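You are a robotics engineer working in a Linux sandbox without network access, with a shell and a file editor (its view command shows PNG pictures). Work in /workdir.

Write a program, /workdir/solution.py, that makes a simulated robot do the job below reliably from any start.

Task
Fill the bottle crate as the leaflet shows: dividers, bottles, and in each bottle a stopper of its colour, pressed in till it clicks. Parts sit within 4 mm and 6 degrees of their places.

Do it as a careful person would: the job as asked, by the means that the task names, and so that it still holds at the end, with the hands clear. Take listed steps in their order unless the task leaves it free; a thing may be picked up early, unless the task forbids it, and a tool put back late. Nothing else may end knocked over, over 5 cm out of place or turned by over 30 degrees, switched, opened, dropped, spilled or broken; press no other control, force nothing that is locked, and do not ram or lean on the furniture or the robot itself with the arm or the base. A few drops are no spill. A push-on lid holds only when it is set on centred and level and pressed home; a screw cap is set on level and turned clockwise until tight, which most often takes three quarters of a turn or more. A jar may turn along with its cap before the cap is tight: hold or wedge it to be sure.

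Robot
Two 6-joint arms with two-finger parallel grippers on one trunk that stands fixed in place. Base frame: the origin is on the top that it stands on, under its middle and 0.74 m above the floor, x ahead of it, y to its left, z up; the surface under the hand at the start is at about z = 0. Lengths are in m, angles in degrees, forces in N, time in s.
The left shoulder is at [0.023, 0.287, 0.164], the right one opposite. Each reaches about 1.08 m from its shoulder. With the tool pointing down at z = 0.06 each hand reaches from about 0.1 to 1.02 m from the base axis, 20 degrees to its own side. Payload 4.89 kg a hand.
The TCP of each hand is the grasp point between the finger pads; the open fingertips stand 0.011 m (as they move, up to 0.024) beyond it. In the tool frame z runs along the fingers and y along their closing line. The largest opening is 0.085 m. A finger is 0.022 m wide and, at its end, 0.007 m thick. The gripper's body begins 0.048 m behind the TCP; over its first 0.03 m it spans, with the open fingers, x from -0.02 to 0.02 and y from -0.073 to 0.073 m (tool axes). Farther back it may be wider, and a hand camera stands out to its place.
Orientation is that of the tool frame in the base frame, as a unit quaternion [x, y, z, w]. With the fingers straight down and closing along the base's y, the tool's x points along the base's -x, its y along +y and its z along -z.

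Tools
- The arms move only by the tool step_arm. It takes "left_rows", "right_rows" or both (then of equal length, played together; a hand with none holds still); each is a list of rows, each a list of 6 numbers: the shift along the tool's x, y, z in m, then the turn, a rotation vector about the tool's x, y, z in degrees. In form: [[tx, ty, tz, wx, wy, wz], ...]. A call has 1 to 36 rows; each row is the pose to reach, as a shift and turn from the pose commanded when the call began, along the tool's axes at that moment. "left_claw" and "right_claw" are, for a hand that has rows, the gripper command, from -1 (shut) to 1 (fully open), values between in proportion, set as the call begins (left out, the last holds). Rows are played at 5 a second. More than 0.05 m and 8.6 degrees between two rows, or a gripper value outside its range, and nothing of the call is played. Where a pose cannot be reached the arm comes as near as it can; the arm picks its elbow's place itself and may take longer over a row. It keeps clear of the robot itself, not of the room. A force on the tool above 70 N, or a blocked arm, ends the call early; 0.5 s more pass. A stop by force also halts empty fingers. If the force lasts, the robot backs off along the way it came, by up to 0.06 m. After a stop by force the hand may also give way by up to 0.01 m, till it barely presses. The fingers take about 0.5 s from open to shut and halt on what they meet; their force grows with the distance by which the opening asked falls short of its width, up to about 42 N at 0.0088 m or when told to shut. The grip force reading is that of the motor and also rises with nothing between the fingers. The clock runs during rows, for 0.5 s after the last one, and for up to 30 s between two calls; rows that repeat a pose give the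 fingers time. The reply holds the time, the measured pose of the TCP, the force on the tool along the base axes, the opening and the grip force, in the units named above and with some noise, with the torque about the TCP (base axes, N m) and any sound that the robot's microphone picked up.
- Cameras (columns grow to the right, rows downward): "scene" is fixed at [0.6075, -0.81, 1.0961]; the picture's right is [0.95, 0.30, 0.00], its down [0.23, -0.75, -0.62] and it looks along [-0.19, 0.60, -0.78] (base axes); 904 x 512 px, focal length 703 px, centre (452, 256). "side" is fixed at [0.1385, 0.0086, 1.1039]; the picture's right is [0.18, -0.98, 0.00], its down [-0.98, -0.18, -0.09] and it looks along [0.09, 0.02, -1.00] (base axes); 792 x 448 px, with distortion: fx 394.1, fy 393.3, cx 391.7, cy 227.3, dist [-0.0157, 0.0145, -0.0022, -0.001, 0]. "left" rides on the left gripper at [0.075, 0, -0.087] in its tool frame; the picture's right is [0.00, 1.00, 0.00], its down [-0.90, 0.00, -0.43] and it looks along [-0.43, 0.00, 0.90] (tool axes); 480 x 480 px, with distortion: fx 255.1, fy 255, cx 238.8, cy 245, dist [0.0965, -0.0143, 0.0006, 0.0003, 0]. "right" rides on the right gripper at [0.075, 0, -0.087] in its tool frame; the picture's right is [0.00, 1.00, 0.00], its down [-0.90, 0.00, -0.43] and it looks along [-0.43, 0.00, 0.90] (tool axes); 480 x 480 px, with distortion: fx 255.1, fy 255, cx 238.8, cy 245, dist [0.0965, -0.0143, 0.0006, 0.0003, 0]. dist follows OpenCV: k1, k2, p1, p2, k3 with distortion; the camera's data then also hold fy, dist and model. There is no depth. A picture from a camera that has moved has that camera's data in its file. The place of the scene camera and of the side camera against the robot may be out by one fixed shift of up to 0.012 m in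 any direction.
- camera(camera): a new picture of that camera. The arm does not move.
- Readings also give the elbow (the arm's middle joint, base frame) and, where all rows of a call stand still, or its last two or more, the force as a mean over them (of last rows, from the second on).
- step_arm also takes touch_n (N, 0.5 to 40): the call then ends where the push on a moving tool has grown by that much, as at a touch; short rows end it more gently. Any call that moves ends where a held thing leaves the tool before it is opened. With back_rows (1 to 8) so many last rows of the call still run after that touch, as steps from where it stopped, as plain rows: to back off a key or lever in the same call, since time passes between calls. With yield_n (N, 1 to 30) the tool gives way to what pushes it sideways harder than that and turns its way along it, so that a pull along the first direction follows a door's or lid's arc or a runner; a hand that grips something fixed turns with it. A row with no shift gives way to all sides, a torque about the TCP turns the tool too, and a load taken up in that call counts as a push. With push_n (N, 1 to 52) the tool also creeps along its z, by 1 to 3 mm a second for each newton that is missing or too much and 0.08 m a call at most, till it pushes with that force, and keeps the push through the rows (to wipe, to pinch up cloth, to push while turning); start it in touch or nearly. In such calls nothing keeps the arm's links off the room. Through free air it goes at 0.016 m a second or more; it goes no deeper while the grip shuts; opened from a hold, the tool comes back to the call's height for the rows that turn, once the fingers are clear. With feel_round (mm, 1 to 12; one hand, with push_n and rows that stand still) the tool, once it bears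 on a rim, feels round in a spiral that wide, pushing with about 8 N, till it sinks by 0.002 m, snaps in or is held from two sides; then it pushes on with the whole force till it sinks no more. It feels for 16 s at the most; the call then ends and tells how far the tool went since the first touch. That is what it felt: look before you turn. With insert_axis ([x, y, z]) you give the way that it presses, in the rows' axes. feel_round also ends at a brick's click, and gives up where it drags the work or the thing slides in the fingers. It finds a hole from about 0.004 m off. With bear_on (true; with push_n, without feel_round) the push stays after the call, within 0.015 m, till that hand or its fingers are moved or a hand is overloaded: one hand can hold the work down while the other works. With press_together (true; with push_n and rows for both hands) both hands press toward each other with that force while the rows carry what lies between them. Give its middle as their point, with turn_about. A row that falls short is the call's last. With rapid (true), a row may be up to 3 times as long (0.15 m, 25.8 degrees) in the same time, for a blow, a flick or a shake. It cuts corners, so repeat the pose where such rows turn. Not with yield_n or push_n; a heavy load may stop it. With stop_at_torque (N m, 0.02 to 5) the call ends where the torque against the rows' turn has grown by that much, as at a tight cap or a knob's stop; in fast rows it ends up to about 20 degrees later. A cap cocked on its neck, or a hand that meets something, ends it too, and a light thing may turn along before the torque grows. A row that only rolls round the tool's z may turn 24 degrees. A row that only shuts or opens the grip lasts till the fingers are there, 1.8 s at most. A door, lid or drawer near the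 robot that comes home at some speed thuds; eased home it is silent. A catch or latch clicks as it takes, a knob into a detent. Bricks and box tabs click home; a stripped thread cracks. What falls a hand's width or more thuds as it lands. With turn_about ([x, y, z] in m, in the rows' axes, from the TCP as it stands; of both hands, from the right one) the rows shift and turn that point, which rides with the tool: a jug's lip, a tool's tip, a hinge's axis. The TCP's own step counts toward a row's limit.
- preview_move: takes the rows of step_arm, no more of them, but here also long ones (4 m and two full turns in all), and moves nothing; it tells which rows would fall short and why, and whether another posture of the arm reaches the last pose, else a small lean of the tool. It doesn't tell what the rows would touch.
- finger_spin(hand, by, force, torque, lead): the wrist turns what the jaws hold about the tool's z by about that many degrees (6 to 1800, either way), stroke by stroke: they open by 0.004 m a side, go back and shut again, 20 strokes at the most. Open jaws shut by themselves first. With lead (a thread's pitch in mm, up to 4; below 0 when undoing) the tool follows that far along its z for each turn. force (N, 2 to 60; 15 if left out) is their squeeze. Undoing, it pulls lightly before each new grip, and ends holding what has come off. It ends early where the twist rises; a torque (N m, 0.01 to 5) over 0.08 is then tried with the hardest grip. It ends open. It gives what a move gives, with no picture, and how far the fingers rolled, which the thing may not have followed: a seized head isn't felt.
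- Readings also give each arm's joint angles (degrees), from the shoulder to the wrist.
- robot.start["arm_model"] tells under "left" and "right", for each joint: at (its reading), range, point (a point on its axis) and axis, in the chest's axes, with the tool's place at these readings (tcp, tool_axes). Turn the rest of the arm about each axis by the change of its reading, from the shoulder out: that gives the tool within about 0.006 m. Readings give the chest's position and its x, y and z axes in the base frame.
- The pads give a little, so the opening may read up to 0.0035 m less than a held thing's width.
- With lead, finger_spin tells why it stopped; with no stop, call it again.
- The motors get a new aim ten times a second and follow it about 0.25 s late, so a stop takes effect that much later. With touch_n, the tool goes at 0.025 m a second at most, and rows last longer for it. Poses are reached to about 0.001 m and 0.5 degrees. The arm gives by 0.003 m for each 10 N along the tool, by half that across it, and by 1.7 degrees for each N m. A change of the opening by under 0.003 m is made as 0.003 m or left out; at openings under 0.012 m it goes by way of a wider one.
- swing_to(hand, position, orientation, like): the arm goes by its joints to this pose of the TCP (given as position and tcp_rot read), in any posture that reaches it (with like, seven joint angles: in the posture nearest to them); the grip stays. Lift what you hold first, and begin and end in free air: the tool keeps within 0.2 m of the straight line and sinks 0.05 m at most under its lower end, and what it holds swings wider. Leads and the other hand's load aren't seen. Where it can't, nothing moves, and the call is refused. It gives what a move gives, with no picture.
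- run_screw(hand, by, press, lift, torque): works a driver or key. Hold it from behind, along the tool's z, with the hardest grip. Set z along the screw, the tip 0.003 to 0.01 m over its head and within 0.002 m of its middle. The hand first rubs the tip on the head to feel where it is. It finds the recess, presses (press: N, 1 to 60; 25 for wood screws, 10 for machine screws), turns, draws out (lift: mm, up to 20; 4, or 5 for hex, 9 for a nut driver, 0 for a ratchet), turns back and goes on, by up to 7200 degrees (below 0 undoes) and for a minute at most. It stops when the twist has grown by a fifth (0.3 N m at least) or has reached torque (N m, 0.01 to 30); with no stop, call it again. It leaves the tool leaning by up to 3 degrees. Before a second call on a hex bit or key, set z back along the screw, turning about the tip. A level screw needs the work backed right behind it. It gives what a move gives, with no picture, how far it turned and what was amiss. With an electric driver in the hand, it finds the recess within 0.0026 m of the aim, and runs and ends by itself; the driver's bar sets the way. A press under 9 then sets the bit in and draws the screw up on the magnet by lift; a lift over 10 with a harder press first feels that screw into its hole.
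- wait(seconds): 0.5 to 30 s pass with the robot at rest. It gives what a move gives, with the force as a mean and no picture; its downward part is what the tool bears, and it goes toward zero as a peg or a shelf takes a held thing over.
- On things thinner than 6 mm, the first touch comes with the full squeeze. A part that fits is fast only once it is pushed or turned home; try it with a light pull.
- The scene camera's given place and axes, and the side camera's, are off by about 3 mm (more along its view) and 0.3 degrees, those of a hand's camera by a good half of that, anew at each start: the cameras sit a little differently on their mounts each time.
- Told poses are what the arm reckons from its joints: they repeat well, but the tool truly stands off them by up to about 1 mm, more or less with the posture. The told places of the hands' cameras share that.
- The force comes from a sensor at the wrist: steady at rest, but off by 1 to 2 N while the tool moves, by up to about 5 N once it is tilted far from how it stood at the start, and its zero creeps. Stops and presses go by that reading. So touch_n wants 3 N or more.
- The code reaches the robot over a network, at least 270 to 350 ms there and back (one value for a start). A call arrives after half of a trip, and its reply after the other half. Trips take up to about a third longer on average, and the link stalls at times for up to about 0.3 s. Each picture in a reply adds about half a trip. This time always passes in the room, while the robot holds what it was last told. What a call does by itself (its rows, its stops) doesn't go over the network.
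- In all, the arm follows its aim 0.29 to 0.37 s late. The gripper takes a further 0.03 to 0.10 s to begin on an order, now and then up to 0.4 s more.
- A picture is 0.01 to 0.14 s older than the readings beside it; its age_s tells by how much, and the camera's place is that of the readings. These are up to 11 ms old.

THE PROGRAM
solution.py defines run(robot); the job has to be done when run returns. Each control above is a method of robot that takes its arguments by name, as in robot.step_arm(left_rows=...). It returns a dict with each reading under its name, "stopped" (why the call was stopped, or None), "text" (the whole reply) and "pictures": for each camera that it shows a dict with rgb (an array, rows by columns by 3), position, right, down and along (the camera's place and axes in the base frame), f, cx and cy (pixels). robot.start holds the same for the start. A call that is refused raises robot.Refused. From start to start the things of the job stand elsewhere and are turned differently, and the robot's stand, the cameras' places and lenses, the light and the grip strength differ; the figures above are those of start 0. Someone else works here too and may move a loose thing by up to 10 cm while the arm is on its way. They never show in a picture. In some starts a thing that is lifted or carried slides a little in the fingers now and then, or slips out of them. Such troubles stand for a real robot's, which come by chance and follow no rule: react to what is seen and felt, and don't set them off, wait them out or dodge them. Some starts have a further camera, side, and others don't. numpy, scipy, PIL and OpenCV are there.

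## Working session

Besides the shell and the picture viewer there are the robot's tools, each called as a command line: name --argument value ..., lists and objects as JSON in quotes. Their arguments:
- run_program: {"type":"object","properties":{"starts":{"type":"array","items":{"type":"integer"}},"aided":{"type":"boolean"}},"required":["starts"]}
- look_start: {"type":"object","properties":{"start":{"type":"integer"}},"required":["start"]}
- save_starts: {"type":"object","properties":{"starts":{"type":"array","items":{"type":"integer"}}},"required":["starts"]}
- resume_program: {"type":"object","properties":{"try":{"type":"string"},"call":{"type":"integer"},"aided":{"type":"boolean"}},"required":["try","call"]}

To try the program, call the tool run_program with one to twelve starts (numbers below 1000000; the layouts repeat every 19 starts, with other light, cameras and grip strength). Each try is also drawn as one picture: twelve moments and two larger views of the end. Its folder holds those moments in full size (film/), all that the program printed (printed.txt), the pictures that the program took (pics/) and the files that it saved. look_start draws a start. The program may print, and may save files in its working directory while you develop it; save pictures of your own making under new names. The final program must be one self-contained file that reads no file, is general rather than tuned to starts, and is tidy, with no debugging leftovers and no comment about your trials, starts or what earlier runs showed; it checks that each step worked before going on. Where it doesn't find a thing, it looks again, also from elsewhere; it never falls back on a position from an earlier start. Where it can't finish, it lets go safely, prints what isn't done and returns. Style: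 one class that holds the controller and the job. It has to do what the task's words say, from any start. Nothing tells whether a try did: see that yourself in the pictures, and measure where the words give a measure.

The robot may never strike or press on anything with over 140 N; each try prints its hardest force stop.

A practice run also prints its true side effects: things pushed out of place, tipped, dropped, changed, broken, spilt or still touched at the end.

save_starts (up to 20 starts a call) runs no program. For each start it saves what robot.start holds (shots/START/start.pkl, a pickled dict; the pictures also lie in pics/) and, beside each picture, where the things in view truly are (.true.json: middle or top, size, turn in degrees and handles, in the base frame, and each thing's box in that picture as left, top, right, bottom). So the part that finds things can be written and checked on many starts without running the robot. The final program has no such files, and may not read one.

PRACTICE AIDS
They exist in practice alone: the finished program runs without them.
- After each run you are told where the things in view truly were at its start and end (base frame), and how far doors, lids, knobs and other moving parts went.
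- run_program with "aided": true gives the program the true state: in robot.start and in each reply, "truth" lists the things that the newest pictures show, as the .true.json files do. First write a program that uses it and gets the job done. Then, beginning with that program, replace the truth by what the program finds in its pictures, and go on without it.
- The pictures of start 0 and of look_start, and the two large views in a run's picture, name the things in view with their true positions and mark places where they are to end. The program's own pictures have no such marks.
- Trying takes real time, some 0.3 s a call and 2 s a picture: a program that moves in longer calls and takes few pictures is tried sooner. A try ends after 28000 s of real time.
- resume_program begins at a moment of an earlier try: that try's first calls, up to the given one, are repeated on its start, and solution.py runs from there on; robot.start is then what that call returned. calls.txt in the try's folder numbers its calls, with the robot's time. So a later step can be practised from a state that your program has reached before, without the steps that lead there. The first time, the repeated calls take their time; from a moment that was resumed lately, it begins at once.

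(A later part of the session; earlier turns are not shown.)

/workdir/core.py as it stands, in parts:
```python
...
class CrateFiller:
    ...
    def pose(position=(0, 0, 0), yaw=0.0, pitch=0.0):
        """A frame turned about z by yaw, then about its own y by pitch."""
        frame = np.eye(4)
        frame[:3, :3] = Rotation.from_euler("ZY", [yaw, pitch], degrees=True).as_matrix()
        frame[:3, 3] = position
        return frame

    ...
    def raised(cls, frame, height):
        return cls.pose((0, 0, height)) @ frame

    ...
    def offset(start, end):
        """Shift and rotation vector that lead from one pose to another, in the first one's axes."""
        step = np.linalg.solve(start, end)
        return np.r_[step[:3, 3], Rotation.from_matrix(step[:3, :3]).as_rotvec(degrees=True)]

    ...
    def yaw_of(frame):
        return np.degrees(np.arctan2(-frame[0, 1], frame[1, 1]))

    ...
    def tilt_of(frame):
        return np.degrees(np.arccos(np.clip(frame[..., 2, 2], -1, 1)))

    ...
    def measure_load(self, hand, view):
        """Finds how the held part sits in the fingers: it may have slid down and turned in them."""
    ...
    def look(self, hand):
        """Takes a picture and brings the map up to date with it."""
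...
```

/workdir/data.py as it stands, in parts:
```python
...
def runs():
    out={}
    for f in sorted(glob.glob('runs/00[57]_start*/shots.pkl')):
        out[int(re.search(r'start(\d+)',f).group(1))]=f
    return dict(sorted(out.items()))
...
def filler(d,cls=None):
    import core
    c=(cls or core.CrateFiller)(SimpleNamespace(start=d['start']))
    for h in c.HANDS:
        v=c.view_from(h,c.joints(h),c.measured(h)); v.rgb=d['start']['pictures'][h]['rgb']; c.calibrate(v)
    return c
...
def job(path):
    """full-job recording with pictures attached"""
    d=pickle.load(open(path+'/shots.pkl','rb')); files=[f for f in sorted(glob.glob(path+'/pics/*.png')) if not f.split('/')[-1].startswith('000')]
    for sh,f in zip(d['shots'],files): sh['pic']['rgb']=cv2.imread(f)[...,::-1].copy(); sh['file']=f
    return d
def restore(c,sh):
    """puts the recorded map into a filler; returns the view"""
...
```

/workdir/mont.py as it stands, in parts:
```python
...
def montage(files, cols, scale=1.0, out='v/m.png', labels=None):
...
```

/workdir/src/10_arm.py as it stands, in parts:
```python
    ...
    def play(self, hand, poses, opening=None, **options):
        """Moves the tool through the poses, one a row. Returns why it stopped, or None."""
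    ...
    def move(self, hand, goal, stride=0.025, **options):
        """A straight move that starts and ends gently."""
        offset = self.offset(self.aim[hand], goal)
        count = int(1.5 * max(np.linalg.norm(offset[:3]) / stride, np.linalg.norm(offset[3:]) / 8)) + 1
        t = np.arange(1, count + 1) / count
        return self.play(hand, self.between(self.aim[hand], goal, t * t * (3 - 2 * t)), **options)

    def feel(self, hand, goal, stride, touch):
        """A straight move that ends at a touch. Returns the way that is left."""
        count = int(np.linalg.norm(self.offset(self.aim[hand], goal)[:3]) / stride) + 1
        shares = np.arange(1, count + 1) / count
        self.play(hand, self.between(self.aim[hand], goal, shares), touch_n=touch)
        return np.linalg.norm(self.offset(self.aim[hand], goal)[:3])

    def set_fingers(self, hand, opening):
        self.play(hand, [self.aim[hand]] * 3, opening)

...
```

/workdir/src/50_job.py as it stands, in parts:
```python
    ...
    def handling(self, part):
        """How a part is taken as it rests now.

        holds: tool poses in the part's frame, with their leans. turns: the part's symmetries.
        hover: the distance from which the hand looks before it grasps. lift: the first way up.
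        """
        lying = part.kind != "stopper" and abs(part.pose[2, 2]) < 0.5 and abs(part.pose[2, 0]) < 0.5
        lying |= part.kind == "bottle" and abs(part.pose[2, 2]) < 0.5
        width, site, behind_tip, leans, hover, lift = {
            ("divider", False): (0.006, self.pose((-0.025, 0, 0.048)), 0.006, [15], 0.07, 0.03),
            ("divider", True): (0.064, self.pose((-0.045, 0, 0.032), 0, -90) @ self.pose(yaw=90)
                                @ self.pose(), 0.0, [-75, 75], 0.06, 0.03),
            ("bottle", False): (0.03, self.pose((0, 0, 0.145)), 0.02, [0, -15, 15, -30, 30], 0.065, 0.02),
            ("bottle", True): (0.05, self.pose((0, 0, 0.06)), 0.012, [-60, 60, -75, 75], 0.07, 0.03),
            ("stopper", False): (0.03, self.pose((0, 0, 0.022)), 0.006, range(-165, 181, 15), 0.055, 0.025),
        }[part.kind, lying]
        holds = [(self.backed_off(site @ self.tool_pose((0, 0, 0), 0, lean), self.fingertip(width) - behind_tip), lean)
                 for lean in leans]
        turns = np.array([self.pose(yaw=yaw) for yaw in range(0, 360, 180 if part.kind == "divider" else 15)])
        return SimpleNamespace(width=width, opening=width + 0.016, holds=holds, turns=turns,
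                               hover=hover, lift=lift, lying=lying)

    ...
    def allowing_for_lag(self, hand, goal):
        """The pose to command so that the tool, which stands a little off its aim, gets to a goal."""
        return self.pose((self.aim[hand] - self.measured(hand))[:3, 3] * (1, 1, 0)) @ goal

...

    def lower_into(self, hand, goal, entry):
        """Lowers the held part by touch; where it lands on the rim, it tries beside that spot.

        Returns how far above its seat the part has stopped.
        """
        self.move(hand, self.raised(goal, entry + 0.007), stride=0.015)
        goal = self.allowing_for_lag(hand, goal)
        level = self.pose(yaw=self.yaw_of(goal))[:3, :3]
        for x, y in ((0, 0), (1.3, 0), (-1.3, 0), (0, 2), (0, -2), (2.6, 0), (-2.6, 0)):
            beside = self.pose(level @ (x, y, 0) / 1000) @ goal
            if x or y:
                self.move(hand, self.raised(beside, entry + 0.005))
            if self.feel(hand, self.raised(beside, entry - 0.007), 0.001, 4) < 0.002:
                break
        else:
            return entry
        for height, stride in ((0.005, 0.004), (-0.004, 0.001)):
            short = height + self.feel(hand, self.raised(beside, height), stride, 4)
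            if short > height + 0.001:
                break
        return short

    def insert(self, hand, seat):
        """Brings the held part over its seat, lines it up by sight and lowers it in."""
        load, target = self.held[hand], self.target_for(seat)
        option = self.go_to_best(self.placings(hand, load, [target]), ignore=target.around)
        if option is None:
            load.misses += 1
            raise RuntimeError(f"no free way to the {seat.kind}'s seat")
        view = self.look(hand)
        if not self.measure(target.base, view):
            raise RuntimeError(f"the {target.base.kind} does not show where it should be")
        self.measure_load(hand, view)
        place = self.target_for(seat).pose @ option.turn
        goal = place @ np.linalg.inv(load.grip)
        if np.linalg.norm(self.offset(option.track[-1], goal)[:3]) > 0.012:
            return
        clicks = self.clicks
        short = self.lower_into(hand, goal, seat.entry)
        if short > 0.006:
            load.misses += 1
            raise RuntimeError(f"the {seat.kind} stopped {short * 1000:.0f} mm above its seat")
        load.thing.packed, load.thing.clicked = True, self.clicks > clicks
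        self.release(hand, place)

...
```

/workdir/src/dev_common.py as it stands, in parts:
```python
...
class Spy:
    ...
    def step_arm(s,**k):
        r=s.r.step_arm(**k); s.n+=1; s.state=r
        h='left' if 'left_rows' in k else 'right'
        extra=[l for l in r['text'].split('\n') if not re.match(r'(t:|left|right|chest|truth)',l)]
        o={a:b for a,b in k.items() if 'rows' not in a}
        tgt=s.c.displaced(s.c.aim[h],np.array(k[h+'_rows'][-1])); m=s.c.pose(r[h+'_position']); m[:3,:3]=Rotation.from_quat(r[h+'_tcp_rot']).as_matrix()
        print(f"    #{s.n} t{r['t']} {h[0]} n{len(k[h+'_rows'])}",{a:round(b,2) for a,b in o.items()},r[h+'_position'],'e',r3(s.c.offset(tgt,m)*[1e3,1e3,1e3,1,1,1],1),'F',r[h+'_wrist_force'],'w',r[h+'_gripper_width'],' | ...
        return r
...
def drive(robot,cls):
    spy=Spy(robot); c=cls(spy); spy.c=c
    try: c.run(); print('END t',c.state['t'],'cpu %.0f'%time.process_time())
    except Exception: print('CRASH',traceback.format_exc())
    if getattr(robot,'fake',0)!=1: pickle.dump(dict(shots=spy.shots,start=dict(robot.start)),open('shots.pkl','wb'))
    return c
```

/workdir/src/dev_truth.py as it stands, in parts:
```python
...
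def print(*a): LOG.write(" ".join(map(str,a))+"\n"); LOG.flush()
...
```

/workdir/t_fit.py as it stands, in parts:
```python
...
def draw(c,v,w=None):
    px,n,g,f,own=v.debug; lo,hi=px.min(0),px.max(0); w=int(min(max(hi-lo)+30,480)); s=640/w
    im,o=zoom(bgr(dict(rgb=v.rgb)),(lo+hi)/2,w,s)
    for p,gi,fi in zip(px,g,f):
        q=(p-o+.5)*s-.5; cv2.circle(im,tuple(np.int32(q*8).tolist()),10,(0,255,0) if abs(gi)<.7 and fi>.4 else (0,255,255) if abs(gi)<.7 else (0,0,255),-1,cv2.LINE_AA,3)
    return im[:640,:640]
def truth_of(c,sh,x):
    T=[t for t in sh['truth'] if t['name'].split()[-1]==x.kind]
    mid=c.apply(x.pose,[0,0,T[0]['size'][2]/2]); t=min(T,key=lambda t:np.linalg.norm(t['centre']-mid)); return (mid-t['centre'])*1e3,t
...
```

```bash
cd /workdir; cut -c1-250 runs/011_start7/log.txt | head -150
```

```text
    #2 t3.1 l n9 {} [0.2836, 0.168, 0.3865] e [-0.0, -0.2, -0.3, 0.1, 0.0, 0.3] F [0.0, -0.2, 1.1] w 0.0851 
    #3 picture 0 left
  calibrate left 0.97 [-1.0, -1.7, -1.4, 0.0, -0.0, 0.1]
      new red bottle#0 [0.186, 0.053] err [1.0, 0.4, 0.0] tilt 0.0/0 
      new red bottle#1 [0.413, 0.052] err [1.5, -0.5, 0.0] tilt 0.0/0 
      new green bottle#3 [0.264, 0.26] err [0.6, 0.3, -0.0] tilt 0.0/0 
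      new green bottle#4 [0.504, 0.017] err [8.9, -6.9, 0.0] tilt 0.0/0 
      new  rack#11 [0.403, -0.059] notruth GHOST
      new cream bottle#16 [0.099, 0.083] err [1.2, 0.2, -0.0] tilt 0.0/0 
      new cream bottle#20 [0.378, 0.21] err [-0.3, -0.8, -0.0] tilt 0.0/0 
      new green stopper#32 [0.157, -0.139] err [1.5, -0.7, 0.0] tilt 0.0/0 
    #5 t7.0 r n7 {} [0.3961, -0.4366, 0.3865] e [0.1, -0.6, -0.3, -0.1, -0.1, -0.2] F [0.9, 0.0, -2.6] w 0.0851 
    #6 picture 1 right
  calibrate right 0.97 [0.3, -0.5, -2.2, 0.0, -0.0, 0.0]
      gone  rack#11 [0.403, -0.059] notruth
      new  divider#43 [0.486, -0.327] err [-1.0, 1.0, 0.0] tilt 0.0/0 dyaw -2.3 
      new  divider#44 [0.471, -0.381] err [1.0, 1.3, 0.0] tilt 0.0/0 dyaw -1.4 
      new  crate#50 [0.36, -0.106] notruth GHOST
      new  block#55 [0.315, -0.385] err [0.6, -0.4, 0.0] tilt 0.0/0 
      new  rack#60 [0.477, -0.355] err [-0.7, -0.0, 0.0] tilt 0.0/0 
      new cream stopper#78 [0.485, -0.201] err [-0.2, 0.4, 0.0] tilt 0.0/0 
      new cream stopper#80 [0.459, -0.457] err [0.0, -0.2, 0.0] tilt 0.0/0 
      new red stopper#82 [0.335, -0.25] err [-1.1, -0.2, 0.0] tilt 0.0/0 
      new red stopper#83 [0.447, -0.256] err [0.2, 0.5, 0.0] tilt 0.0/0 
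      new green stopper#86 [0.264, -0.255] err [-0.9, 1.5, 0.0] tilt 0.0/0 
    #8 t12.6 l n9 {'left_claw': 1.0} [0.5901, 0.1496, 0.3701] e [-0.4, -0.0, -0.2, -0.2, 0.1, 0.1] F [-0.7, -0.7, 0.4] w 0.0851 
    #9 picture 2 left
      new  leaflet#121 [0.657, 0.043] err [-4.0, 8.2, -0.5] tilt 0.0/0 
    #11 t18.2 r n15 {'right_claw': 1.0} [0.5905, -0.4501, 0.37] e [-0.1, -0.5, -0.0, -0.1, 0.1, -0.2] F [-0.4, 0.6, -0.1] w 0.0851 
    #12 picture 3 right
    #14 t23.1 l n12 {'left_claw': 1.0} [0.3307, 0.4496, 0.3699] e [-0.6, 0.5, -0.1, -0.0, -0.3, 0.2] F [-0.3, -0.1, 0.4] w 0.0851 
    #15 picture 4 left
    #17 t27.8 l n13 {'left_claw': 1.0} [0.3303, -0.0002, 0.3707] e [-0.0, -0.2, -0.8, -0.1, -0.1, 0.1] F [0.0, 0.2, 1.3] w 0.0851 
    #18 picture 5 left
    #20 t33.3 r n12 {'right_claw': 1.0} [0.3299, -0.6002, 0.3698] e [0.0, -0.2, 0.2, -0.0, 0.0, 0.1] F [1.3, 0.7, -2.0] w 0.0851 
    #21 picture 6 right
STEP divider None [-0.031, 0.0] cpu 7
  pick
    #23 t40.4 l n24 {'left_claw': -0.48} [0.4832, -0.2783, 0.1864] e [-0.7, 0.1, -0.1, -0.2, 0.1, 0.0] F [-0.1, 0.8, 0.2] w 0.0216 
    #24 t42.4 l n5 {'left_claw': -0.48} [0.4882, -0.3278, 0.1449] e [-0.2, 0.2, 0.0, -0.1, 0.0, 0.2] F [0.3, 0.6, -0.8] w 0.0216 
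    #25 picture 7 left
  measure divider#43 True share 0.95 moved [1.7, -0.7, -0.4] err [0.6, -0.4, -0.4] tilt 0.0/0 dyaw -0.2
    #26 t45.0 l n2 {} [0.4945, -0.331, 0.1246] e [-0.2, 0.5, -0.4, -0.1, -0.1, 0.2] F [0.2, 1.3, 0.2] w 0.0216 
    #27 t48.0 l n10 {'touch_n': 5} [0.5073, -0.334, 0.0771] e [-0.1, 0.0, -0.2, -0.1, -0.1, 0.3] F [0.3, 0.7, 0.1] w 0.0216 
    #28 t49.8 l n3 {'left_claw': -1.0} [0.5073, -0.334, 0.0771] e [-0.1, 0.0, -0.2, -0.1, -0.1, 0.2] F [0.1, 0.3, 0.1] w 0.006 
    #29 t51.3 l n3 {} [0.5071, -0.3338, 0.1071] e [-0.4, -0.1, -0.2, -0.1, -0.1, 0.2] F [0.2, 0.7, -0.9] w 0.006 
  insert
    #31 t55.9 l n16 {} [0.3803, -0.0801, 0.1652] e [-0.0, 0.3, 0.1, 0.2, 0.2, 0.2] F [0.3, 0.4, -0.3] w 0.006 
    #32 picture 8 left
  measure crate#50 True share 0.87 moved [-0.5, -0.7, 0.0] err [0.9, 0.2, 0.0] tilt 0.0/0 dyaw 0.1
  measure_load divider share 0.89 change [1.8, 0.3, -0.7, 0.5, -2.3, 0.3] err [2.5, 0.2, -0.7] tilt 2.5/0 dyaw 0.1
    #33 t58.8 l n3 {} [0.3817, -0.0786, 0.1422] e [-0.4, 0.0, 0.0, 0.1, 0.0, -0.1] F [0.3, 0.1, -0.3] w 0.006 
    #34 t62.8 l n15 {'touch_n': 4} [0.3826, -0.0788, 0.131] e [0.8, 0.3, -2.6, 0.1, -0.1, -0.1] F [0.9, 0.5, 1.1] w 0.006 stopped in row 15 (left hand): the force on the tool changed by as much as was asked; the commanded pose now lies on the row's l
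    #35 t64.0 l n1 {} [0.3812, -0.0777, 0.1399] e [-0.0, -0.8, 0.4, 0.2, 0.0, -0.1] F [-0.3, 0.8, -0.7] w 0.006 
    #36 t67.2 l n12 {'touch_n': 4} [0.3814, -0.0782, 0.1319] e [1.1, -0.3, -3.5, 0.1, -0.2, -0.1] F [-0.2, 0.9, 1.0] w 0.006 stopped in row 12 (left hand): the force on the tool changed by as much as was asked; the commanded pose now lies on the row'
    #37 t68.4 l n1 {} [0.3832, -0.0786, 0.1402] e [-0.5, 0.1, -0.0, -0.3, 0.3, 0.4] F [-0.5, 0.4, -0.9] w 0.006 
    #38 t71.8 l n12 {'touch_n': 4} [0.3839, -0.0785, 0.1282] e [0.1, -0.0, 0.1, -0.2, 0.3, 0.2] F [0.1, 1.0, 0.5] w 0.006 
    #39 t74.6 l n13 {'touch_n': 4} [0.3834, -0.0787, 0.0994] e [4.3, 0.4, -20.7, -0.3, 0.3, 0.3] F [0.5, 0.2, 0.6] w 0.006 stopped in row 10 (left hand): the force on the tool changed by as much as was asked; the commanded pose now lies on the row's 
Trying again: the divider stopped 26 mm above its seat.
    #40 t76.4 l n4 {} [0.3833, -0.0787, 0.1656] e [-0.0, 0.0, -0.3, 0.1, -0.1, 0.0] F [0.0, 0.3, -0.5] w 0.006 
  insert
    #42 t83.4 l n28 {} [0.3437, -0.079, 0.1989] e [-0.2, 0.0, -0.4, -0.0, 0.2, -0.2] F [0.0, -0.1, 0.1] w 0.006 
    #43 t85.8 l n7 {} [0.3398, -0.0791, 0.1649] e [-0.2, -0.1, 0.3, 0.0, 0.2, -0.1] F [-0.1, 0.0, 0.4] w 0.006 
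    #44 picture 9 left
  measure crate#50 True share 0.85 moved [-0.1, -0.5, -0.1] err [-0.2, -0.3, -0.0] tilt 0.0/0 dyaw -0.1
  measure_load divider share 0.83 change [1.8, 0.7, -3.1, 0.4, -1.8, 0.1] err [-1.2, -0.2, -4.3] tilt 2.0/2 dyaw 0.3
    #45 t88.4 l n3 {} [0.3396, -0.0794, 0.1446] e [-0.2, -0.2, 0.1, 0.2, 0.1, 0.2] F [0.1, 0.7, 0.8] w 0.006 
    #46 t92.4 l n15 {'touch_n': 4} [0.3396, -0.0795, 0.1308] e [-0.3, -0.5, -0.2, 0.2, 0.1, 0.2] F [-0.4, -0.2, 0.5] w 0.006 
    #47 t93.8 l n13 {'touch_n': 4} [0.3395, -0.0796, 0.1292] e [8.9, 0.1, -47.7, 0.2, -0.0, 0.2] F [0.0, -0.1, 0.9] w 0.006 stopped in row 3 (left hand): the force on the tool changed by as much as was asked; the commanded pose now lies on the row's 
Trying again: the divider stopped 53 mm above its seat.
    #48 t95.4 l n3 {} [0.3394, -0.0796, 0.1659] e [0.2, 0.0, -0.6, 0.0, 0.1, 0.0] F [-0.6, 0.0, 0.0] w 0.006 
  put_down
    #50 t101.0 l n21 {} [0.278, 0.1001, 0.109] e [0.8, 0.0, -1.1, -0.4, -0.0, -0.4] F [-0.3, -0.4, 0.5] w 0.006 
    #51 picture 10 left
  measure_load divider share 0.87 change [-4.6, -1.0, 2.4, -1.0, 4.0, -0.2] err [0.4, 0.0, -1.3] tilt 4.3/4 dyaw 0.2
    #52 t103.2 l n2 {} [0.2779, 0.1006, 0.0878] e [0.9, 0.4, -0.6, -0.4, 0.1, -0.2] F [-0.3, -0.1, 1.5] w 0.006 
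    #53 t107.0 l n14 {'touch_n': 4} [0.2781, 0.1004, 0.0652] e [1.6, 0.2, -3.9, -0.4, 0.0, -0.2] F [0.0, 0.0, 1.6] w 0.006 stopped in row 14 (left hand): the force on the tool changed by as much as was asked; the commanded pose now lies on the row's 
    #54 t108.8 l n3 {'left_claw': -0.48} [0.278, 0.1004, 0.0652] e [0.1, -0.0, 0.0, 0.0, -0.0, 0.0] F [-0.7, 0.3, 1.5] w 0.0221 
    #55 t110.8 l n5 {} [0.2961, 0.1006, 0.1336] e [0.2, 0.6, -0.7, -0.0, -0.0, -0.0] F [-1.1, 0.4, 0.9] w 0.0221 
    #56 picture 11 left
      gone  divider#43 [0.3, 0.1] notruth
  measure divider#43 False share -1.00 moved [0.0, 0.0, 0.0] notruth
  pick
    #58 t114.9 r n10 {'right_claw': -0.48} [0.4683, -0.3813, 0.1438] e [-1.0, -1.2, 0.9, 0.1, 0.1, 0.1] F [0.6, -0.1, -1.4] w 0.0223 
    #59 picture 12 right
  measure divider#44 True share 0.94 moved [1.6, -1.1, -0.5] err [0.8, 0.1, -0.5] tilt 0.0/0 dyaw -0.3
    #60 t117.5 r n2 {} [0.4636, -0.3805, 0.1236] e [-0.5, -0.8, 0.5, 0.1, 0.2, -0.2] F [0.9, 0.5, -1.2] w 0.0223 
    #61 t120.5 r n10 {'touch_n': 5} [0.4509, -0.3765, 0.0755] e [-0.5, -1.6, 1.3, -0.1, 0.1, 0.3] F [1.3, 0.5, -1.4] w 0.0223 
    #62 t122.2 r n3 {'right_claw': -1.0} [0.451, -0.3763, 0.0759] e [-0.4, -1.4, 0.9, -0.1, 0.1, 0.3] F [1.2, 0.4, -1.2] w 0.006 
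    #63 t124.0 r n4 {} [0.4511, -0.3765, 0.1061] e [-0.5, -1.6, 0.7, -0.1, 0.1, 0.3] F [1.1, -0.4, -1.9] w 0.006 
  insert
    #65 t127.9 l n12 {} [0.2907, 0.1338, 0.5453] e [0.3, 1.9, 0.1, 0.1, 0.1, -0.1] F [-0.3, 0.9, 0.1] w 0.0221 
    #67 t132.6 r n17 {} [0.341, -0.0808, 0.1632] e [-1.0, -1.5, 1.9, 0.1, 0.3, 0.1] F [0.8, 0.5, -1.7] w 0.006 
    #68 picture 13 right
  measure crate#50 True share 0.90 moved [-0.4, 0.3, 0.2] err [-0.6, -0.0, 0.2] tilt 0.0/0 dyaw -0.2
  measure_load divider share 0.90 change [1.5, -0.5, 0.1, -0.1, -1.2, 0.0] err [0.1, 0.7, -0.7] tilt 1.5/0 dyaw -0.1
    #69 t135.3 r n3 {} [0.3406, -0.0787, 0.1427] e [-0.1, 0.6, -0.7, 0.1, -0.3, 0.0] F [0.8, 0.0, -0.9] w 0.006 
    #70 t139.3 r n15 {'touch_n': 4} [0.3402, -0.0794, 0.1288] e [0.1, 0.6, -0.8, 0.1, -0.3, 0.0] F [0.7, 0.4, -1.4] w 0.006 
    #71 t142.7 r n13 {'touch_n': 4} [0.3402, -0.0794, 0.0886] e [2.4, 0.5, -10.3, 0.1, -0.3, 0.0] F [0.0, 0.1, -1.9] w 0.006 stopped in row 13 (right hand): the force on the tool changed by as much as was asked; the commanded pose now lies on the row
Trying again: the divider stopped 16 mm above its seat.
    #72 t144.7 r n5 {} [0.3406, -0.0795, 0.1657] e [-0.3, -0.1, -0.5, -0.0, -0.0, 0.0] F [0.9, -0.1, -1.6] w 0.006 
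  insert
    #74 t151.6 r n28 {} [0.3785, -0.0789, 0.1985] e [0.5, 0.1, -0.1, 0.0, -0.2, 0.3] F [0.6, -0.3, 0.8] w 0.006 
    #75 t154.0 r n7 {} [0.381, -0.0794, 0.1651] e [0.3, 0.7, -0.0, 0.0, -0.0, 0.1] F [0.1, -0.2, 0.6] w 0.006 
    #76 picture 14 right
  measure crate#50 True share 0.88 moved [1.6, -0.6, 0.3] err [1.1, -0.7, 0.5] tilt 0.0/0 dyaw -0.3
  measure_load divider share 0.87 change [1.9, -0.5, 1.4, -0.5, -1.5, 0.1] err [3.1, -1.1, 0.1] tilt 1.5/1 dyaw -0.3
    #77 t156.8 r n3 {} [0.3822, -0.0799, 0.1409] e [0.1, 0.4, -0.4, 0.2, 0.3, -0.0] F [0.7, -0.1, 0.5] w 0.006 
    #78 t160.8 r n15 {'touch_n': 4} [0.3826, -0.0793, 0.1273] e [0.5, 0.2, -0.7, 0.1, 0.1, -0.1] F [2.1, -1.1, 2.7] w 0.006 
    #79 t163.3 r n13 {'touch_n': 4} [0.3822, -0.0796, 0.1029] e [5.6, 0.2, -25.8, 0.2, 0.3, -0.0] F [0.5, -0.1, 0.3] w 0.006 stopped in row 8 (right hand): the force on the tool changed by as much as was asked; the commanded pose now lies on the row'
Trying again: the divider stopped 31 mm above its seat.
    #80 t165.1 r n4 {} [0.3826, -0.0791, 0.1657] e [0.5, -0.5, -0.6, -0.0, -0.7, 0.0] F [0.6, 0.5, 0.1] w 0.006 
  put_down
    #82 t168.0 l n7 {} [0.4038, 0.2879, 0.5454] e [-0.7, 1.8, 0.0, 0.3, -0.1, -0.1] F [0.0, 0.5, 0.8] w 0.0221 
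    #84 t173.6 r n21 {} [0.3209, 0.1005, 0.1038] e [1.1, -0.2, -0.6, 0.2, -0.4, 0.3] F [0.6, 0.0, 0.6] w 0.006 
    #85 picture 15 right
  measure_load divider share 0.67 change [2.0, -0.6, 0.1, -0.7, -1.6, -0.1] err [4.2, -1.3, 0.5] tilt 1.4/3 dyaw -0.4
    #86 t175.8 r n2 {} [0.3203, 0.1002, 0.0826] e [0.6, 0.0, -0.1, -0.2, -0.2, 0.3] F [0.4, -0.2, 0.7] w 0.006 
    #87 t179.0 r n14 {'touch_n': 4} [0.3204, 0.1003, 0.0666] e [2.6, -0.3, -9.9, -0.2, -0.2, 0.3] F [1.0, 0.5, 1.4] w 0.006 stopped in row 12 (right hand): the force on the tool changed by as much as was asked; the commanded pose now lies on the row'
    #88 t180.8 r n3 {'right_claw': -0.48} [0.3204, 0.1003, 0.0666] e [-0.0, 0.0, 0.0, 0.0, -0.0, 0.0] F [0.9, 0.0, 1.1] w 0.0221 
    #89 t182.8 r n5 {} [0.3075, 0.0989, 0.1358] e [0.0, 0.1, -0.4, 0.0, -0.0, -0.0] F [0.8, -0.6, 0.4] w 0.0221 
    #90 picture 16 right
  measure divider#44 True share 0.48 moved [2.1, 11.5, 1.0] err [2.1, 30.5, 24.0] tilt 0.0/90 dyaw -0.4
  pick
    #92 t185.8 r n4 {'right_claw': -0.48} [0.3048, 0.1117, 0.1342] e [0.5, -0.2, -0.1, 0.2, -0.1, -0.1] F [0.9, -0.2, 1.1] w 0.0221 
    #93 picture 17 right
  measure divider#44 True share 0.56 moved [-2.4, 3.6, 1.6] notruth
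    #94 t188.1 r n2 {} [0.3074, 0.1157, 0.1156] e [0.1, -0.6, -0.3, 0.1, -0.1, -0.2] F [0.3, -0.3, 0.8] w 0.0221 
    #95 t191.0 r n10 {'touch_n': 5} [0.32, 0.1141, 0.068] e [-0.1, 0.4, -0.0, 0.1, -0.1, -0.2] F [0.8, -0.4, 0.6] w 0.0221 
    #96 t192.9 r n3 {'right_claw': -1.0} [0.3199, 0.1143, 0.0681] e [-0.1, 0.2, -0.2, 0.1, -0.1, -0.2] F [0.6, -0.3, 1.0] w 0.0 
Trying again: the fingers did not close on the divider.
    #97 t194.7 r n3 {'right_claw': -0.67} [0.3199, 0.1143, 0.0681] e [-0.1, 0.2, -0.2, 0.1, -0.1, -0.2] F [0.6, -0.3, 0.9] w 0.014 
    #98 t196.4 r n4 {} [0.3195, 0.1144, 0.1343] e [-0.5, 0.1, -0.5, 0.2, -0.1, -0.3] F [0.6, -0.5, 0.7] w 0.014 
  pick
    #100 t200.3 r n11 {} [0.1158, -0.0593, 0.3903] e [1.4, 1.5, -0.9, 0.1, 0.1, 0.0] F [1.0, 0.2, -0.3] w 0.014 
    #102 t204.2 l n13 {'left_claw': -0.48} [0.2982, 0.1163, 0.1358] e [-0.6, 1.3, -0.4, -0.1, -0.2, -0.0] F [-0.2, 0.4, 1.5] w 0.0221 
    #103 picture 18 left
      gone  divider#44 [0.3, 0.115] notruth
  measure divider#44 False share -1.00 moved [0.0, 0.0, 0.0] notruth
Trying again: the divider does not show where it should be.
    #104 t206.8 l n3 {'left_claw': -0.15} [0.2982, 0.1163, 0.136] e [-0.6, 1.3, -0.6, -0.1, -0.2, -0.0] F [-0.1, 0.0, 1.6] w 0.0361 
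    #105 t208.0 l n1 {} [0.2982, 0.1163, 0.136] e [-0.6, 1.3, -0.6, -0.1, -0.2, -0.0] F [-0.3, 0.2, 1.1] w 0.0361 
    #107 t211.7 l n9 {'left_claw': 1.0} [0.46, 0.1513, 0.3701] e [0.0, 1.3, -0.1, 0.1, -0.2, 0.0] F [-0.4, 0.3, 0.8] w 0.0851 
    #108 picture 19 left
      new  divider#416 [0.302, 0.04] err [2.4, 7.7, 0.0] tilt 90.0/90 dyaw -42.1 
Trying again: no divider can be reached.
    #109 t213.8 l n1 {} [0.4595, 0.1516, 0.3701] e [0.5, 1.6, 0.1, 0.0, -0.2, -0.1] F [-0.5, 0.6, 1.0] w 0.0851 
Trying again: no divider can be reached.
Trying again: no divider can be reached.
Trying again: no divider can be reached.
```

```bash
cd /workdir; cat t_fit.py; for s in 4 9 1 7; do echo == $s; grep -E "measure_load divider|Trying|left the tool" runs/011_start$s/log.txt | cut -c1-170 | uniq | head -20; done
```

```text
from data import *; from mont import montage; import sys,time
np.set_printoptions(suppress=True,linewidth=200,precision=1)
def draw(c,v,w=None):
    px,n,g,f,own=v.debug; lo,hi=px.min(0),px.max(0); w=int(min(max(hi-lo)+30,480)); s=640/w
    im,o=zoom(bgr(dict(rgb=v.rgb)),(lo+hi)/2,w,s)
    for p,gi,fi in zip(px,g,f):
        q=(p-o+.5)*s-.5; cv2.circle(im,tuple(np.int32(q*8).tolist()),10,(0,255,0) if abs(gi)<.7 and fi>.4 else (0,255,255) if abs(gi)<.7 else (0,0,255),-1,cv2.LINE_AA,3)
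    return im[:640,:640]
def truth_of(c,sh,x):
    T=[t for t in sh['truth'] if t['name'].split()[-1]==x.kind]
    mid=c.apply(x.pose,[0,0,T[0]['size'][2]/2]); t=min(T,key=lambda t:np.linalg.norm(t['centre']-mid)); return (mid-t['centre'])*1e3,t
if __name__=='__main__':
    d=job('runs/'+sys.argv[1]); c=filler(d); ims=[]; what=sys.argv[2]
    for k,sh in enumerate(d['shots']):
        step=sh['caller'][-2]; kind=sh['tag'].split()[0] if sh['tag'] else ''
        v=None; t0=time.process_time()
        if what=='crate' and step in('insert','release') and kind!='stopper':
            v=restore(c,sh); x=c.known('crate')[0]; x.pose=c.displaced(x.pose,np.random.normal(size=6)*[.002,.002,0,0,0,1]); q=c.fit(v,x,c.raised(x.pose,.07),np.array([.003,.003,.002,0,0,2]))
        if what==kind+'_held' and step=='insert':
            v=restore(c,sh); L=c.held[v.hand]; x=L.thing; F=c.displaced(v.tool,[0,0,.012,0,0,0]); q=c.fit(v,x,F,np.array([.002,.002,.003,.3,3,.4]))
            print('   change',c.offset(F,x.pose@np.linalg.inv(v.tool@L.grip)@F)*[1e3,1e3,1e3,1,1,1],end=' ')
        if what==kind+'_pick' and step=='pick' or what==kind+'_set' and step=='release' or what=='lip' and kind=='stopper' and step=='insert':
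            v=restore(c,sh); kk='bottle' if what=='lip' else kind
            x=min([t for t in c.known(kk)],key=lambda t:np.linalg.norm(c.apply(np.linalg.inv(v.tool),c.apply(t.pose,[0,0,{'bottle':.145,'stopper':.022,'divider':.048}[kk]]))[:2]))
            x.pose=c.displaced(x.pose,np.random.normal(size=6)*[.0015,.0015,0,0,0,1]); q=c.fit(v,x,x.pose.copy(),np.array([.003,.003,.002*(kind=='divider'),0,0,2*(kind=='divider')]))
        if v:
            e,t=truth_of(c,sh,x); print(k,v.hand[0],step,'q %.2f'%q,'n',len(v.debug[0]),'err',e,'tool',e@v.tool[:3,:3],'yaw %.2f'%((c.yaw_of(x.pose)-t['yaw']+90)%180-90) if x.kind in('crate','divider') else '','tilt %.1f'%c.tilt_of(x.pose),t['tilt'],'cpu %.2f'%(time.process_time()-t0)); ims.append(draw(c,v))
    montage(ims[:6],3,1,'v/m.png')
== 4
  measure_load divider share 0.73 change [-0.9, -0.4, 2.3, -0.0, -0.9, 0.0] err [-1.4, -0.3, 2.7] tilt 1.1/0 dyaw 0.4
Trying again: the divider stopped 62 mm above its seat.
  measure_load divider share 0.77 change [-0.4, 0.6, -0.1, -0.0, -3.7, -0.0] err [2.3, 1.0, 2.9] tilt 3.6/1 dyaw 0.3
Trying again: the divider stopped 56 mm above its seat.
  measure_load divider share 0.87 change [2.7, -0.4, -1.7, 0.0, 1.3, 0.0] err [0.2, 2.7, -4.2] tilt 1.2/5 dyaw 0.3
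  measure_load divider share 0.86 change [2.7, -1.1, 2.2, -1.2, -1.5, -0.2] err [0.5, 0.4, 4.0] tilt 2.1/0 dyaw -0.3
Trying again: the divider stopped 62 mm above its seat.
  measure_load divider share 0.88 change [0.8, 0.9, 0.4, 0.9, -0.6, 0.2] err [-1.5, 0.3, 3.5] tilt 1.2/2 dyaw 0.5
Trying again: the divider stopped 62 mm above its seat.
  measure_load divider share 0.80 change [-3.5, 0.2, -2.3, 0.0, 2.7, -0.0] err [-0.3, 0.2, 1.6] tilt 2.8/3 dyaw 0.4
Trying again: the divider does not show where it should be.
  measure_load divider share 0.89 change [-1.2, -1.2, -0.3, -0.2, -0.3, 0.1] err [0.2, 0.8, 0.8] tilt 90.5/89 dyaw -22.7
Trying again: no divider can be reached.
== 9
  measure_load divider share 0.85 change [-0.5, -0.3, -0.4, 0.0, 2.8, -0.0] err [-0.5, -0.3, -0.7] tilt 2.7/0 dyaw -0.3
Trying again: the divider stopped 33 mm above its seat.
  measure_load divider share 0.79 change [1.6, 0.4, 0.9, -0.0, 1.6, -0.0] err [3.4, 1.9, 0.0] tilt 1.5/3 dyaw 0.1
Trying again: the divider stopped 43 mm above its seat.
  measure_load divider share 0.91 change [-2.5, -0.4, -1.6, 0.0, -2.6, -0.0] err [-0.7, 0.9, -1.6] tilt 2.5/4 dyaw -0.1
  measure_load divider share 0.87 change [0.3, 0.2, -2.9, 0.1, -0.3, -0.0] err [-1.4, 2.0, -5.6] tilt 0.4/0 dyaw -0.4
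Trying again: the fingers met something on their way to the divider.
  measure_load divider share 0.92 change [-0.6, 0.6, -1.5, 0.6, 0.2, -0.1] err [-0.0, 1.1, -2.0] tilt 0.6/0 dyaw -0.1
== 1
  measure_load divider share 0.91 change [0.3, 0.0, -1.0, 0.1, 0.1, -0.0] err [0.5, -0.4, -1.4] tilt 0.4/0 dyaw -0.1
  measure_load divider share 0.91 change [1.9, 0.5, 2.1, 0.2, -2.3, -0.0] err [-1.8, -0.6, 2.2] tilt 2.4/0 dyaw 0.2
Trying again: the divider stopped 62 mm above its seat.
  measure_load divider share 0.83 change [2.7, -0.7, -0.2, -0.4, -2.4, -0.2] err [4.9, 1.0, 1.1] tilt 2.5/3 dyaw -0.2
Trying again: the divider stopped 62 mm above its seat.
  measure_load divider share 0.57 change [-5.6, 0.2, -1.2, -0.0, 4.2, 0.1] err [1.6, 1.5, -0.2] tilt 4.6/5 dyaw -0.6
Trying again: the divider does not show where it should be.
Trying again: no divider can be reached.
== 7
  measure_load divider share 0.89 change [1.8, 0.3, -0.7, 0.5, -2.3, 0.3] err [2.5, 0.2, -0.7] tilt 2.5/0 dyaw 0.1
Trying again: the divider stopped 26 mm above its seat.
  measure_load divider share 0.83 change [1.8, 0.7, -3.1, 0.4, -1.8, 0.1] err [-1.2, -0.2, -4.3] tilt 2.0/2 dyaw 0.3
Trying again: the divider stopped 53 mm above its seat.
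  measure_load divider share 0.87 change [-4.6, -1.0, 2.4, -1.0, 4.0, -0.2] err [0.4, 0.0, -1.3] tilt 4.3/4 dyaw 0.2
  measure_load divider share 0.90 change [1.5, -0.5, 0.1, -0.1, -1.2, 0.0] err [0.1, 0.7, -0.7] tilt 1.5/0 dyaw -0.1
Trying again: the divider stopped 16 mm above its seat.
  measure_load divider share 0.87 change [1.9, -0.5, 1.4, -0.5, -1.5, 0.1] err [3.1, -1.1, 0.1] tilt 1.5/1 dyaw -0.3
Trying again: the divider stopped 31 mm above its seat.
  measure_load divider share 0.67 change [2.0, -0.6, 0.1, -0.7, -1.6, -0.1] err [4.2, -1.3, 0.5] tilt 1.4/3 dyaw -0.4
Trying again: the fingers did not close on the divider.
Trying again: the divider does not show where it should be.
Trying again: no divider can be reached.
```

```bash
cd /workdir; export OMP_NUM_THREADS=1; cat > t_load.py <<'EOF'
from data import *; from mont import montage; from t_fit import draw,truth_of; import sys
np.set_printoptions(suppress=True,linewidth=200,precision=1)
ims=[]
for r in sys.argv[2:]:
    d=job('runs/'+r); c=filler(d); last=None
    for k,sh in enumerate(d['shots']):
        if sh['caller'][-2]=='insert' and sh['tag'].startswith(sys.argv[1]) and last=='pick':
            v=restore(c,sh); L=c.held[v.hand]; b=L.grip.copy(); e0,t=truth_of(c,sh,L.thing); c.measure_load(v.hand,v); e,t=truth_of(c,sh,L.thing)
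            print(r,k,v.hand,'%.2f'%v.share,'before',e0,'after',e,'tilt %.1f'%c.tilt_of(L.thing.pose),t['tilt']); ims.append(draw(c,v))
        last=sh['caller'][-2]
montage(ims[:6],3,.8,'v/m.png')
EOF
python3 t_load.py divider 011_start7 011_start4 011_start1 011_start9
```

```text
011_start7 8 left 0.90 before [2.  0.2 0. ] after [ 2.5  0.3 -0.7] tilt 2.4 0
011_start7 13 right 0.90 before [ 1.   0.2 -0.8] after [ 0.1  0.6 -1.1] tilt 1.5 0
011_start4 8 left 0.86 before [-0.   0.   0.4] after [-2.1 -0.2  2.4] tilt 0.1 0
011_start4 13 right 0.89 before [-1.4  0.8  1.8] after [0.6 0.4 4.1] tilt 2.2 0
011_start1 10 right 0.91 before [ 0.2 -0.4 -0.5] after [ 0.5 -0.5 -1.4] tilt 0.3 0
011_start1 13 right 0.91 before [-1.2 -0.2  0.1] after [-1.8 -0.6  2.4] tilt 2.4 0
011_start9 10 right 0.89 before [ 0.6 -0.6 -0.2] after [-0.2 -0.8  2. ] tilt 0.5 0
011_start9 15 left 0.84 before [-1.6  1.8 -2.7] after [-0.7  1.4 -3.2] tilt 2.8 0
011_start9 19 left 0.91 before [ 0.5  0.8 -0.5] after [-0.   1.1 -1.9] tilt 0.7 0
```

View /workdir/v/m.png

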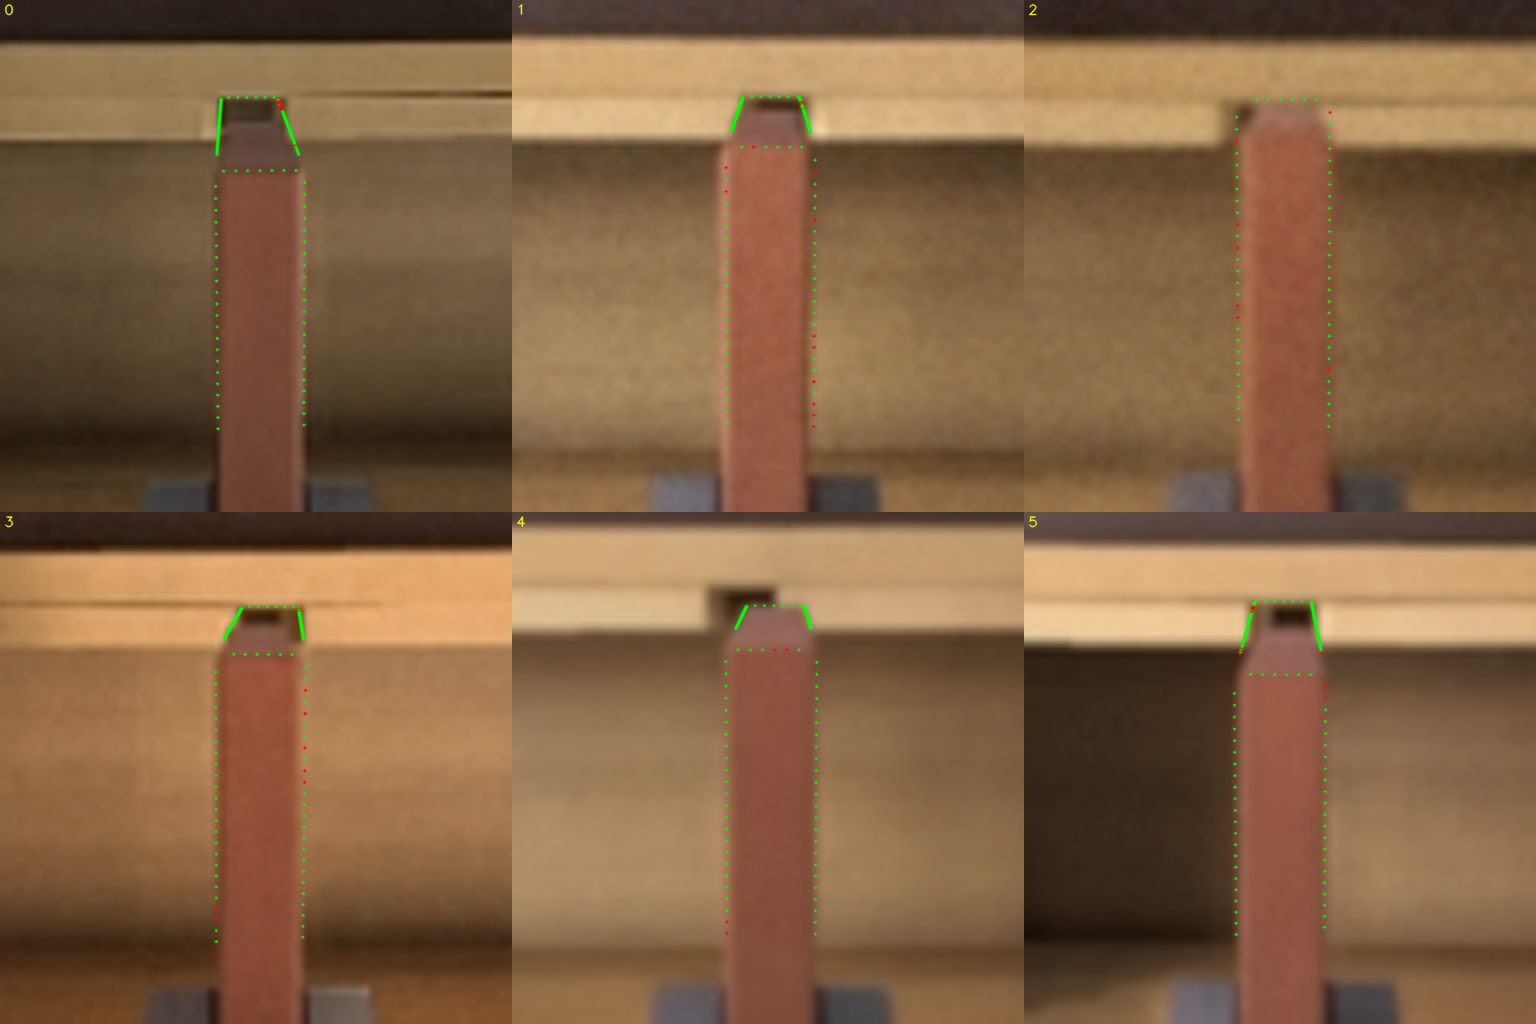

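```bash
cd /workdir
cat > sub.py <<'EOF'
def sub(f,a,b,n=1):
    f='/workdir/src/'+f if '/' not in f else f
    s=open(f).read(); assert s.count(a)>=1,(f,a); assert n==0 or s.count(a)==n,(f,a,s.count(a)); open(f,'w').write(s.replace(a,b))
def between(f,a,b,new):
    """replaces from the start of a up to (not including) b"""
    f='/workdir/src/'+f; s=open(f).read(); i=s.index(a); j=s.index(b,i+1) if b else len(s); open(f,'w').write(s[:i]+new+s[j:])
EOF
python3 - <<'EOF'
from sub import *
between('10_arm.py','    def feel(self','    def set_fingers','''    def feel(self, hand, goals, stride, touch):
        """A slow move to a pose, or through several, that ends at a touch. Returns the way left."""
        corners, poses = [self.aim[hand], *np.reshape(goals, (-1, 4, 4))], []
        for start, end in zip(corners, corners[1:]):
            count = int(np.linalg.norm(self.offset(start, end) / [1, 1, 1, 600, 600, 600]) / stride) + 1
            poses += list(self.between(start, end, np.arange(1, count + 1) / count))
        stopped = self.play(hand, poses, touch_n=touch)
        return np.linalg.norm(self.offset(self.aim[hand], corners[-1])[:3]) if stopped else 0

''')
between('50_job.py','    def lower_into','    def insert','''    def way_in(self, load, goal, entry):
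        """The tool's poses from just above a seat into its mouth.

        A divider goes in corner first and bears on that groove's end, so that the other corner fits.
        """
        if load.thing.kind != "divider":
            return [self.raised(goal, entry + height) for height in (0.006, -0.007)]
        side = np.sign(np.linalg.inv(load.grip)[0, 3])
        corner = load.grip @ self.pose((side * self.DIVIDER[0] / 2, 0, 0.005))
        return [self.raised(goal, entry + height) @ corner @ self.pose((side * push, 0, 0), 0, side * tilt)
                @ np.linalg.inv(corner)
                for height, push, tilt in ((0.006, -0.002, 6), (-0.005, -0.002, 6), (-0.005, 0.001, 6),
                                           (-0.005, 0.001, 0), (-0.011, 0.0007, 0))]

    def lower_into(self, hand, goal, entry):
        """Lowers the held part by touch; where it lands on the rim, it tries beside that spot.

        Returns how far above its seat the part has stopped.
        """
        load = self.held[hand]
        self.move(hand, self.way_in(load, goal, entry)[0], stride=0.015)
        goal = self.allowing_for_lag(hand, goal)
        level = self.pose(yaw=self.yaw_of(goal))[:3, :3]
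        for x, y in load.how.dither:
            beside = self.pose(level @ (x, y, 0) / 1000) @ goal
            start, *way = self.way_in(load, beside, entry)
            if x or y:
                self.move(hand, start)
            if self.feel(hand, way, 0.001, 4) < 0.002:
                break
        else:
            return entry
        end = self.raised(way[-1], beside[2, 3] - way[-1][2, 3])
        for height, stride, touch in ((0.005, 0.003, load.how.firmly), (-0.005, 0.001, 5)):
            short = height + self.feel(hand, self.raised(end, height), stride, touch)
            if short > height + 0.001:
                break
        return short

''')
sub('50_job.py','''hover=hover, lift=lift, lying=lying)''','''hover=hover, lift=lift, lying=lying, firmly=20 if part.kind == "divider" else 5,
                               dither=((0, 0), (0, 1.3), (0, -1.3)) if part.kind == "divider" else
                               ((0, 0), (1.3, 0), (-1.3, 0), (0, 2), (0, -2), (2.6, 0), (-2.6, 0)))''')
sub('dev_common.py',"'w',r[h+'_gripper_width']","'T',r[h+'_torque'],'w',r[h+'_gripper_width']")
sub('dev_common.py',"' | '.join(extra)[:300])","' | '.join(extra).replace(' hand): the force on the tool changed by as much as was asked; the commanded pose now lies on the row',') TOUCH')[:150])")
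EOF
cat src/dev_real_only.py > src/dev_div_only.py; cat >> src/dev_div_only.py <<'EOF'
class Div(Real):
    def seats(s): return super().seats()[:2]
    def withdraw(s): pass
    def measure_load(s,hand,view):
        L=s.held[hand]; g=L.grip.copy(); P=s.aim[hand]; lev=s.pose(yaw=s.yaw_of(P))[:3,:3]
        for x,y in ((0,15),(25,15),(12,-15)):
            s.move(hand,s.pose(lev@(x,y,0)/1000)@P); L.grip=g.copy(); s.tag=f'divider aside {x} {y}'; v=s.look(hand); print('  aside',x,y); super().measure_load(hand,v)
        s.move(hand,P)
        if np.abs(s.offset(g,L.grip)[4])<2: L.grip=g
        k=s.random.choice([-2.5,0,2.5]) if L.misses==0 else 0; print('  INJECT',k)
        C=s.pose((np.sign(np.linalg.inv(g)[0,3])*.0635,0,0)); L.grip=L.grip@C@s.pose(pitch=k)@np.linalg.inv(C)
def run(robot): return drive(robot,Div)
EOF
./mk div
```

```text
(no output)
```

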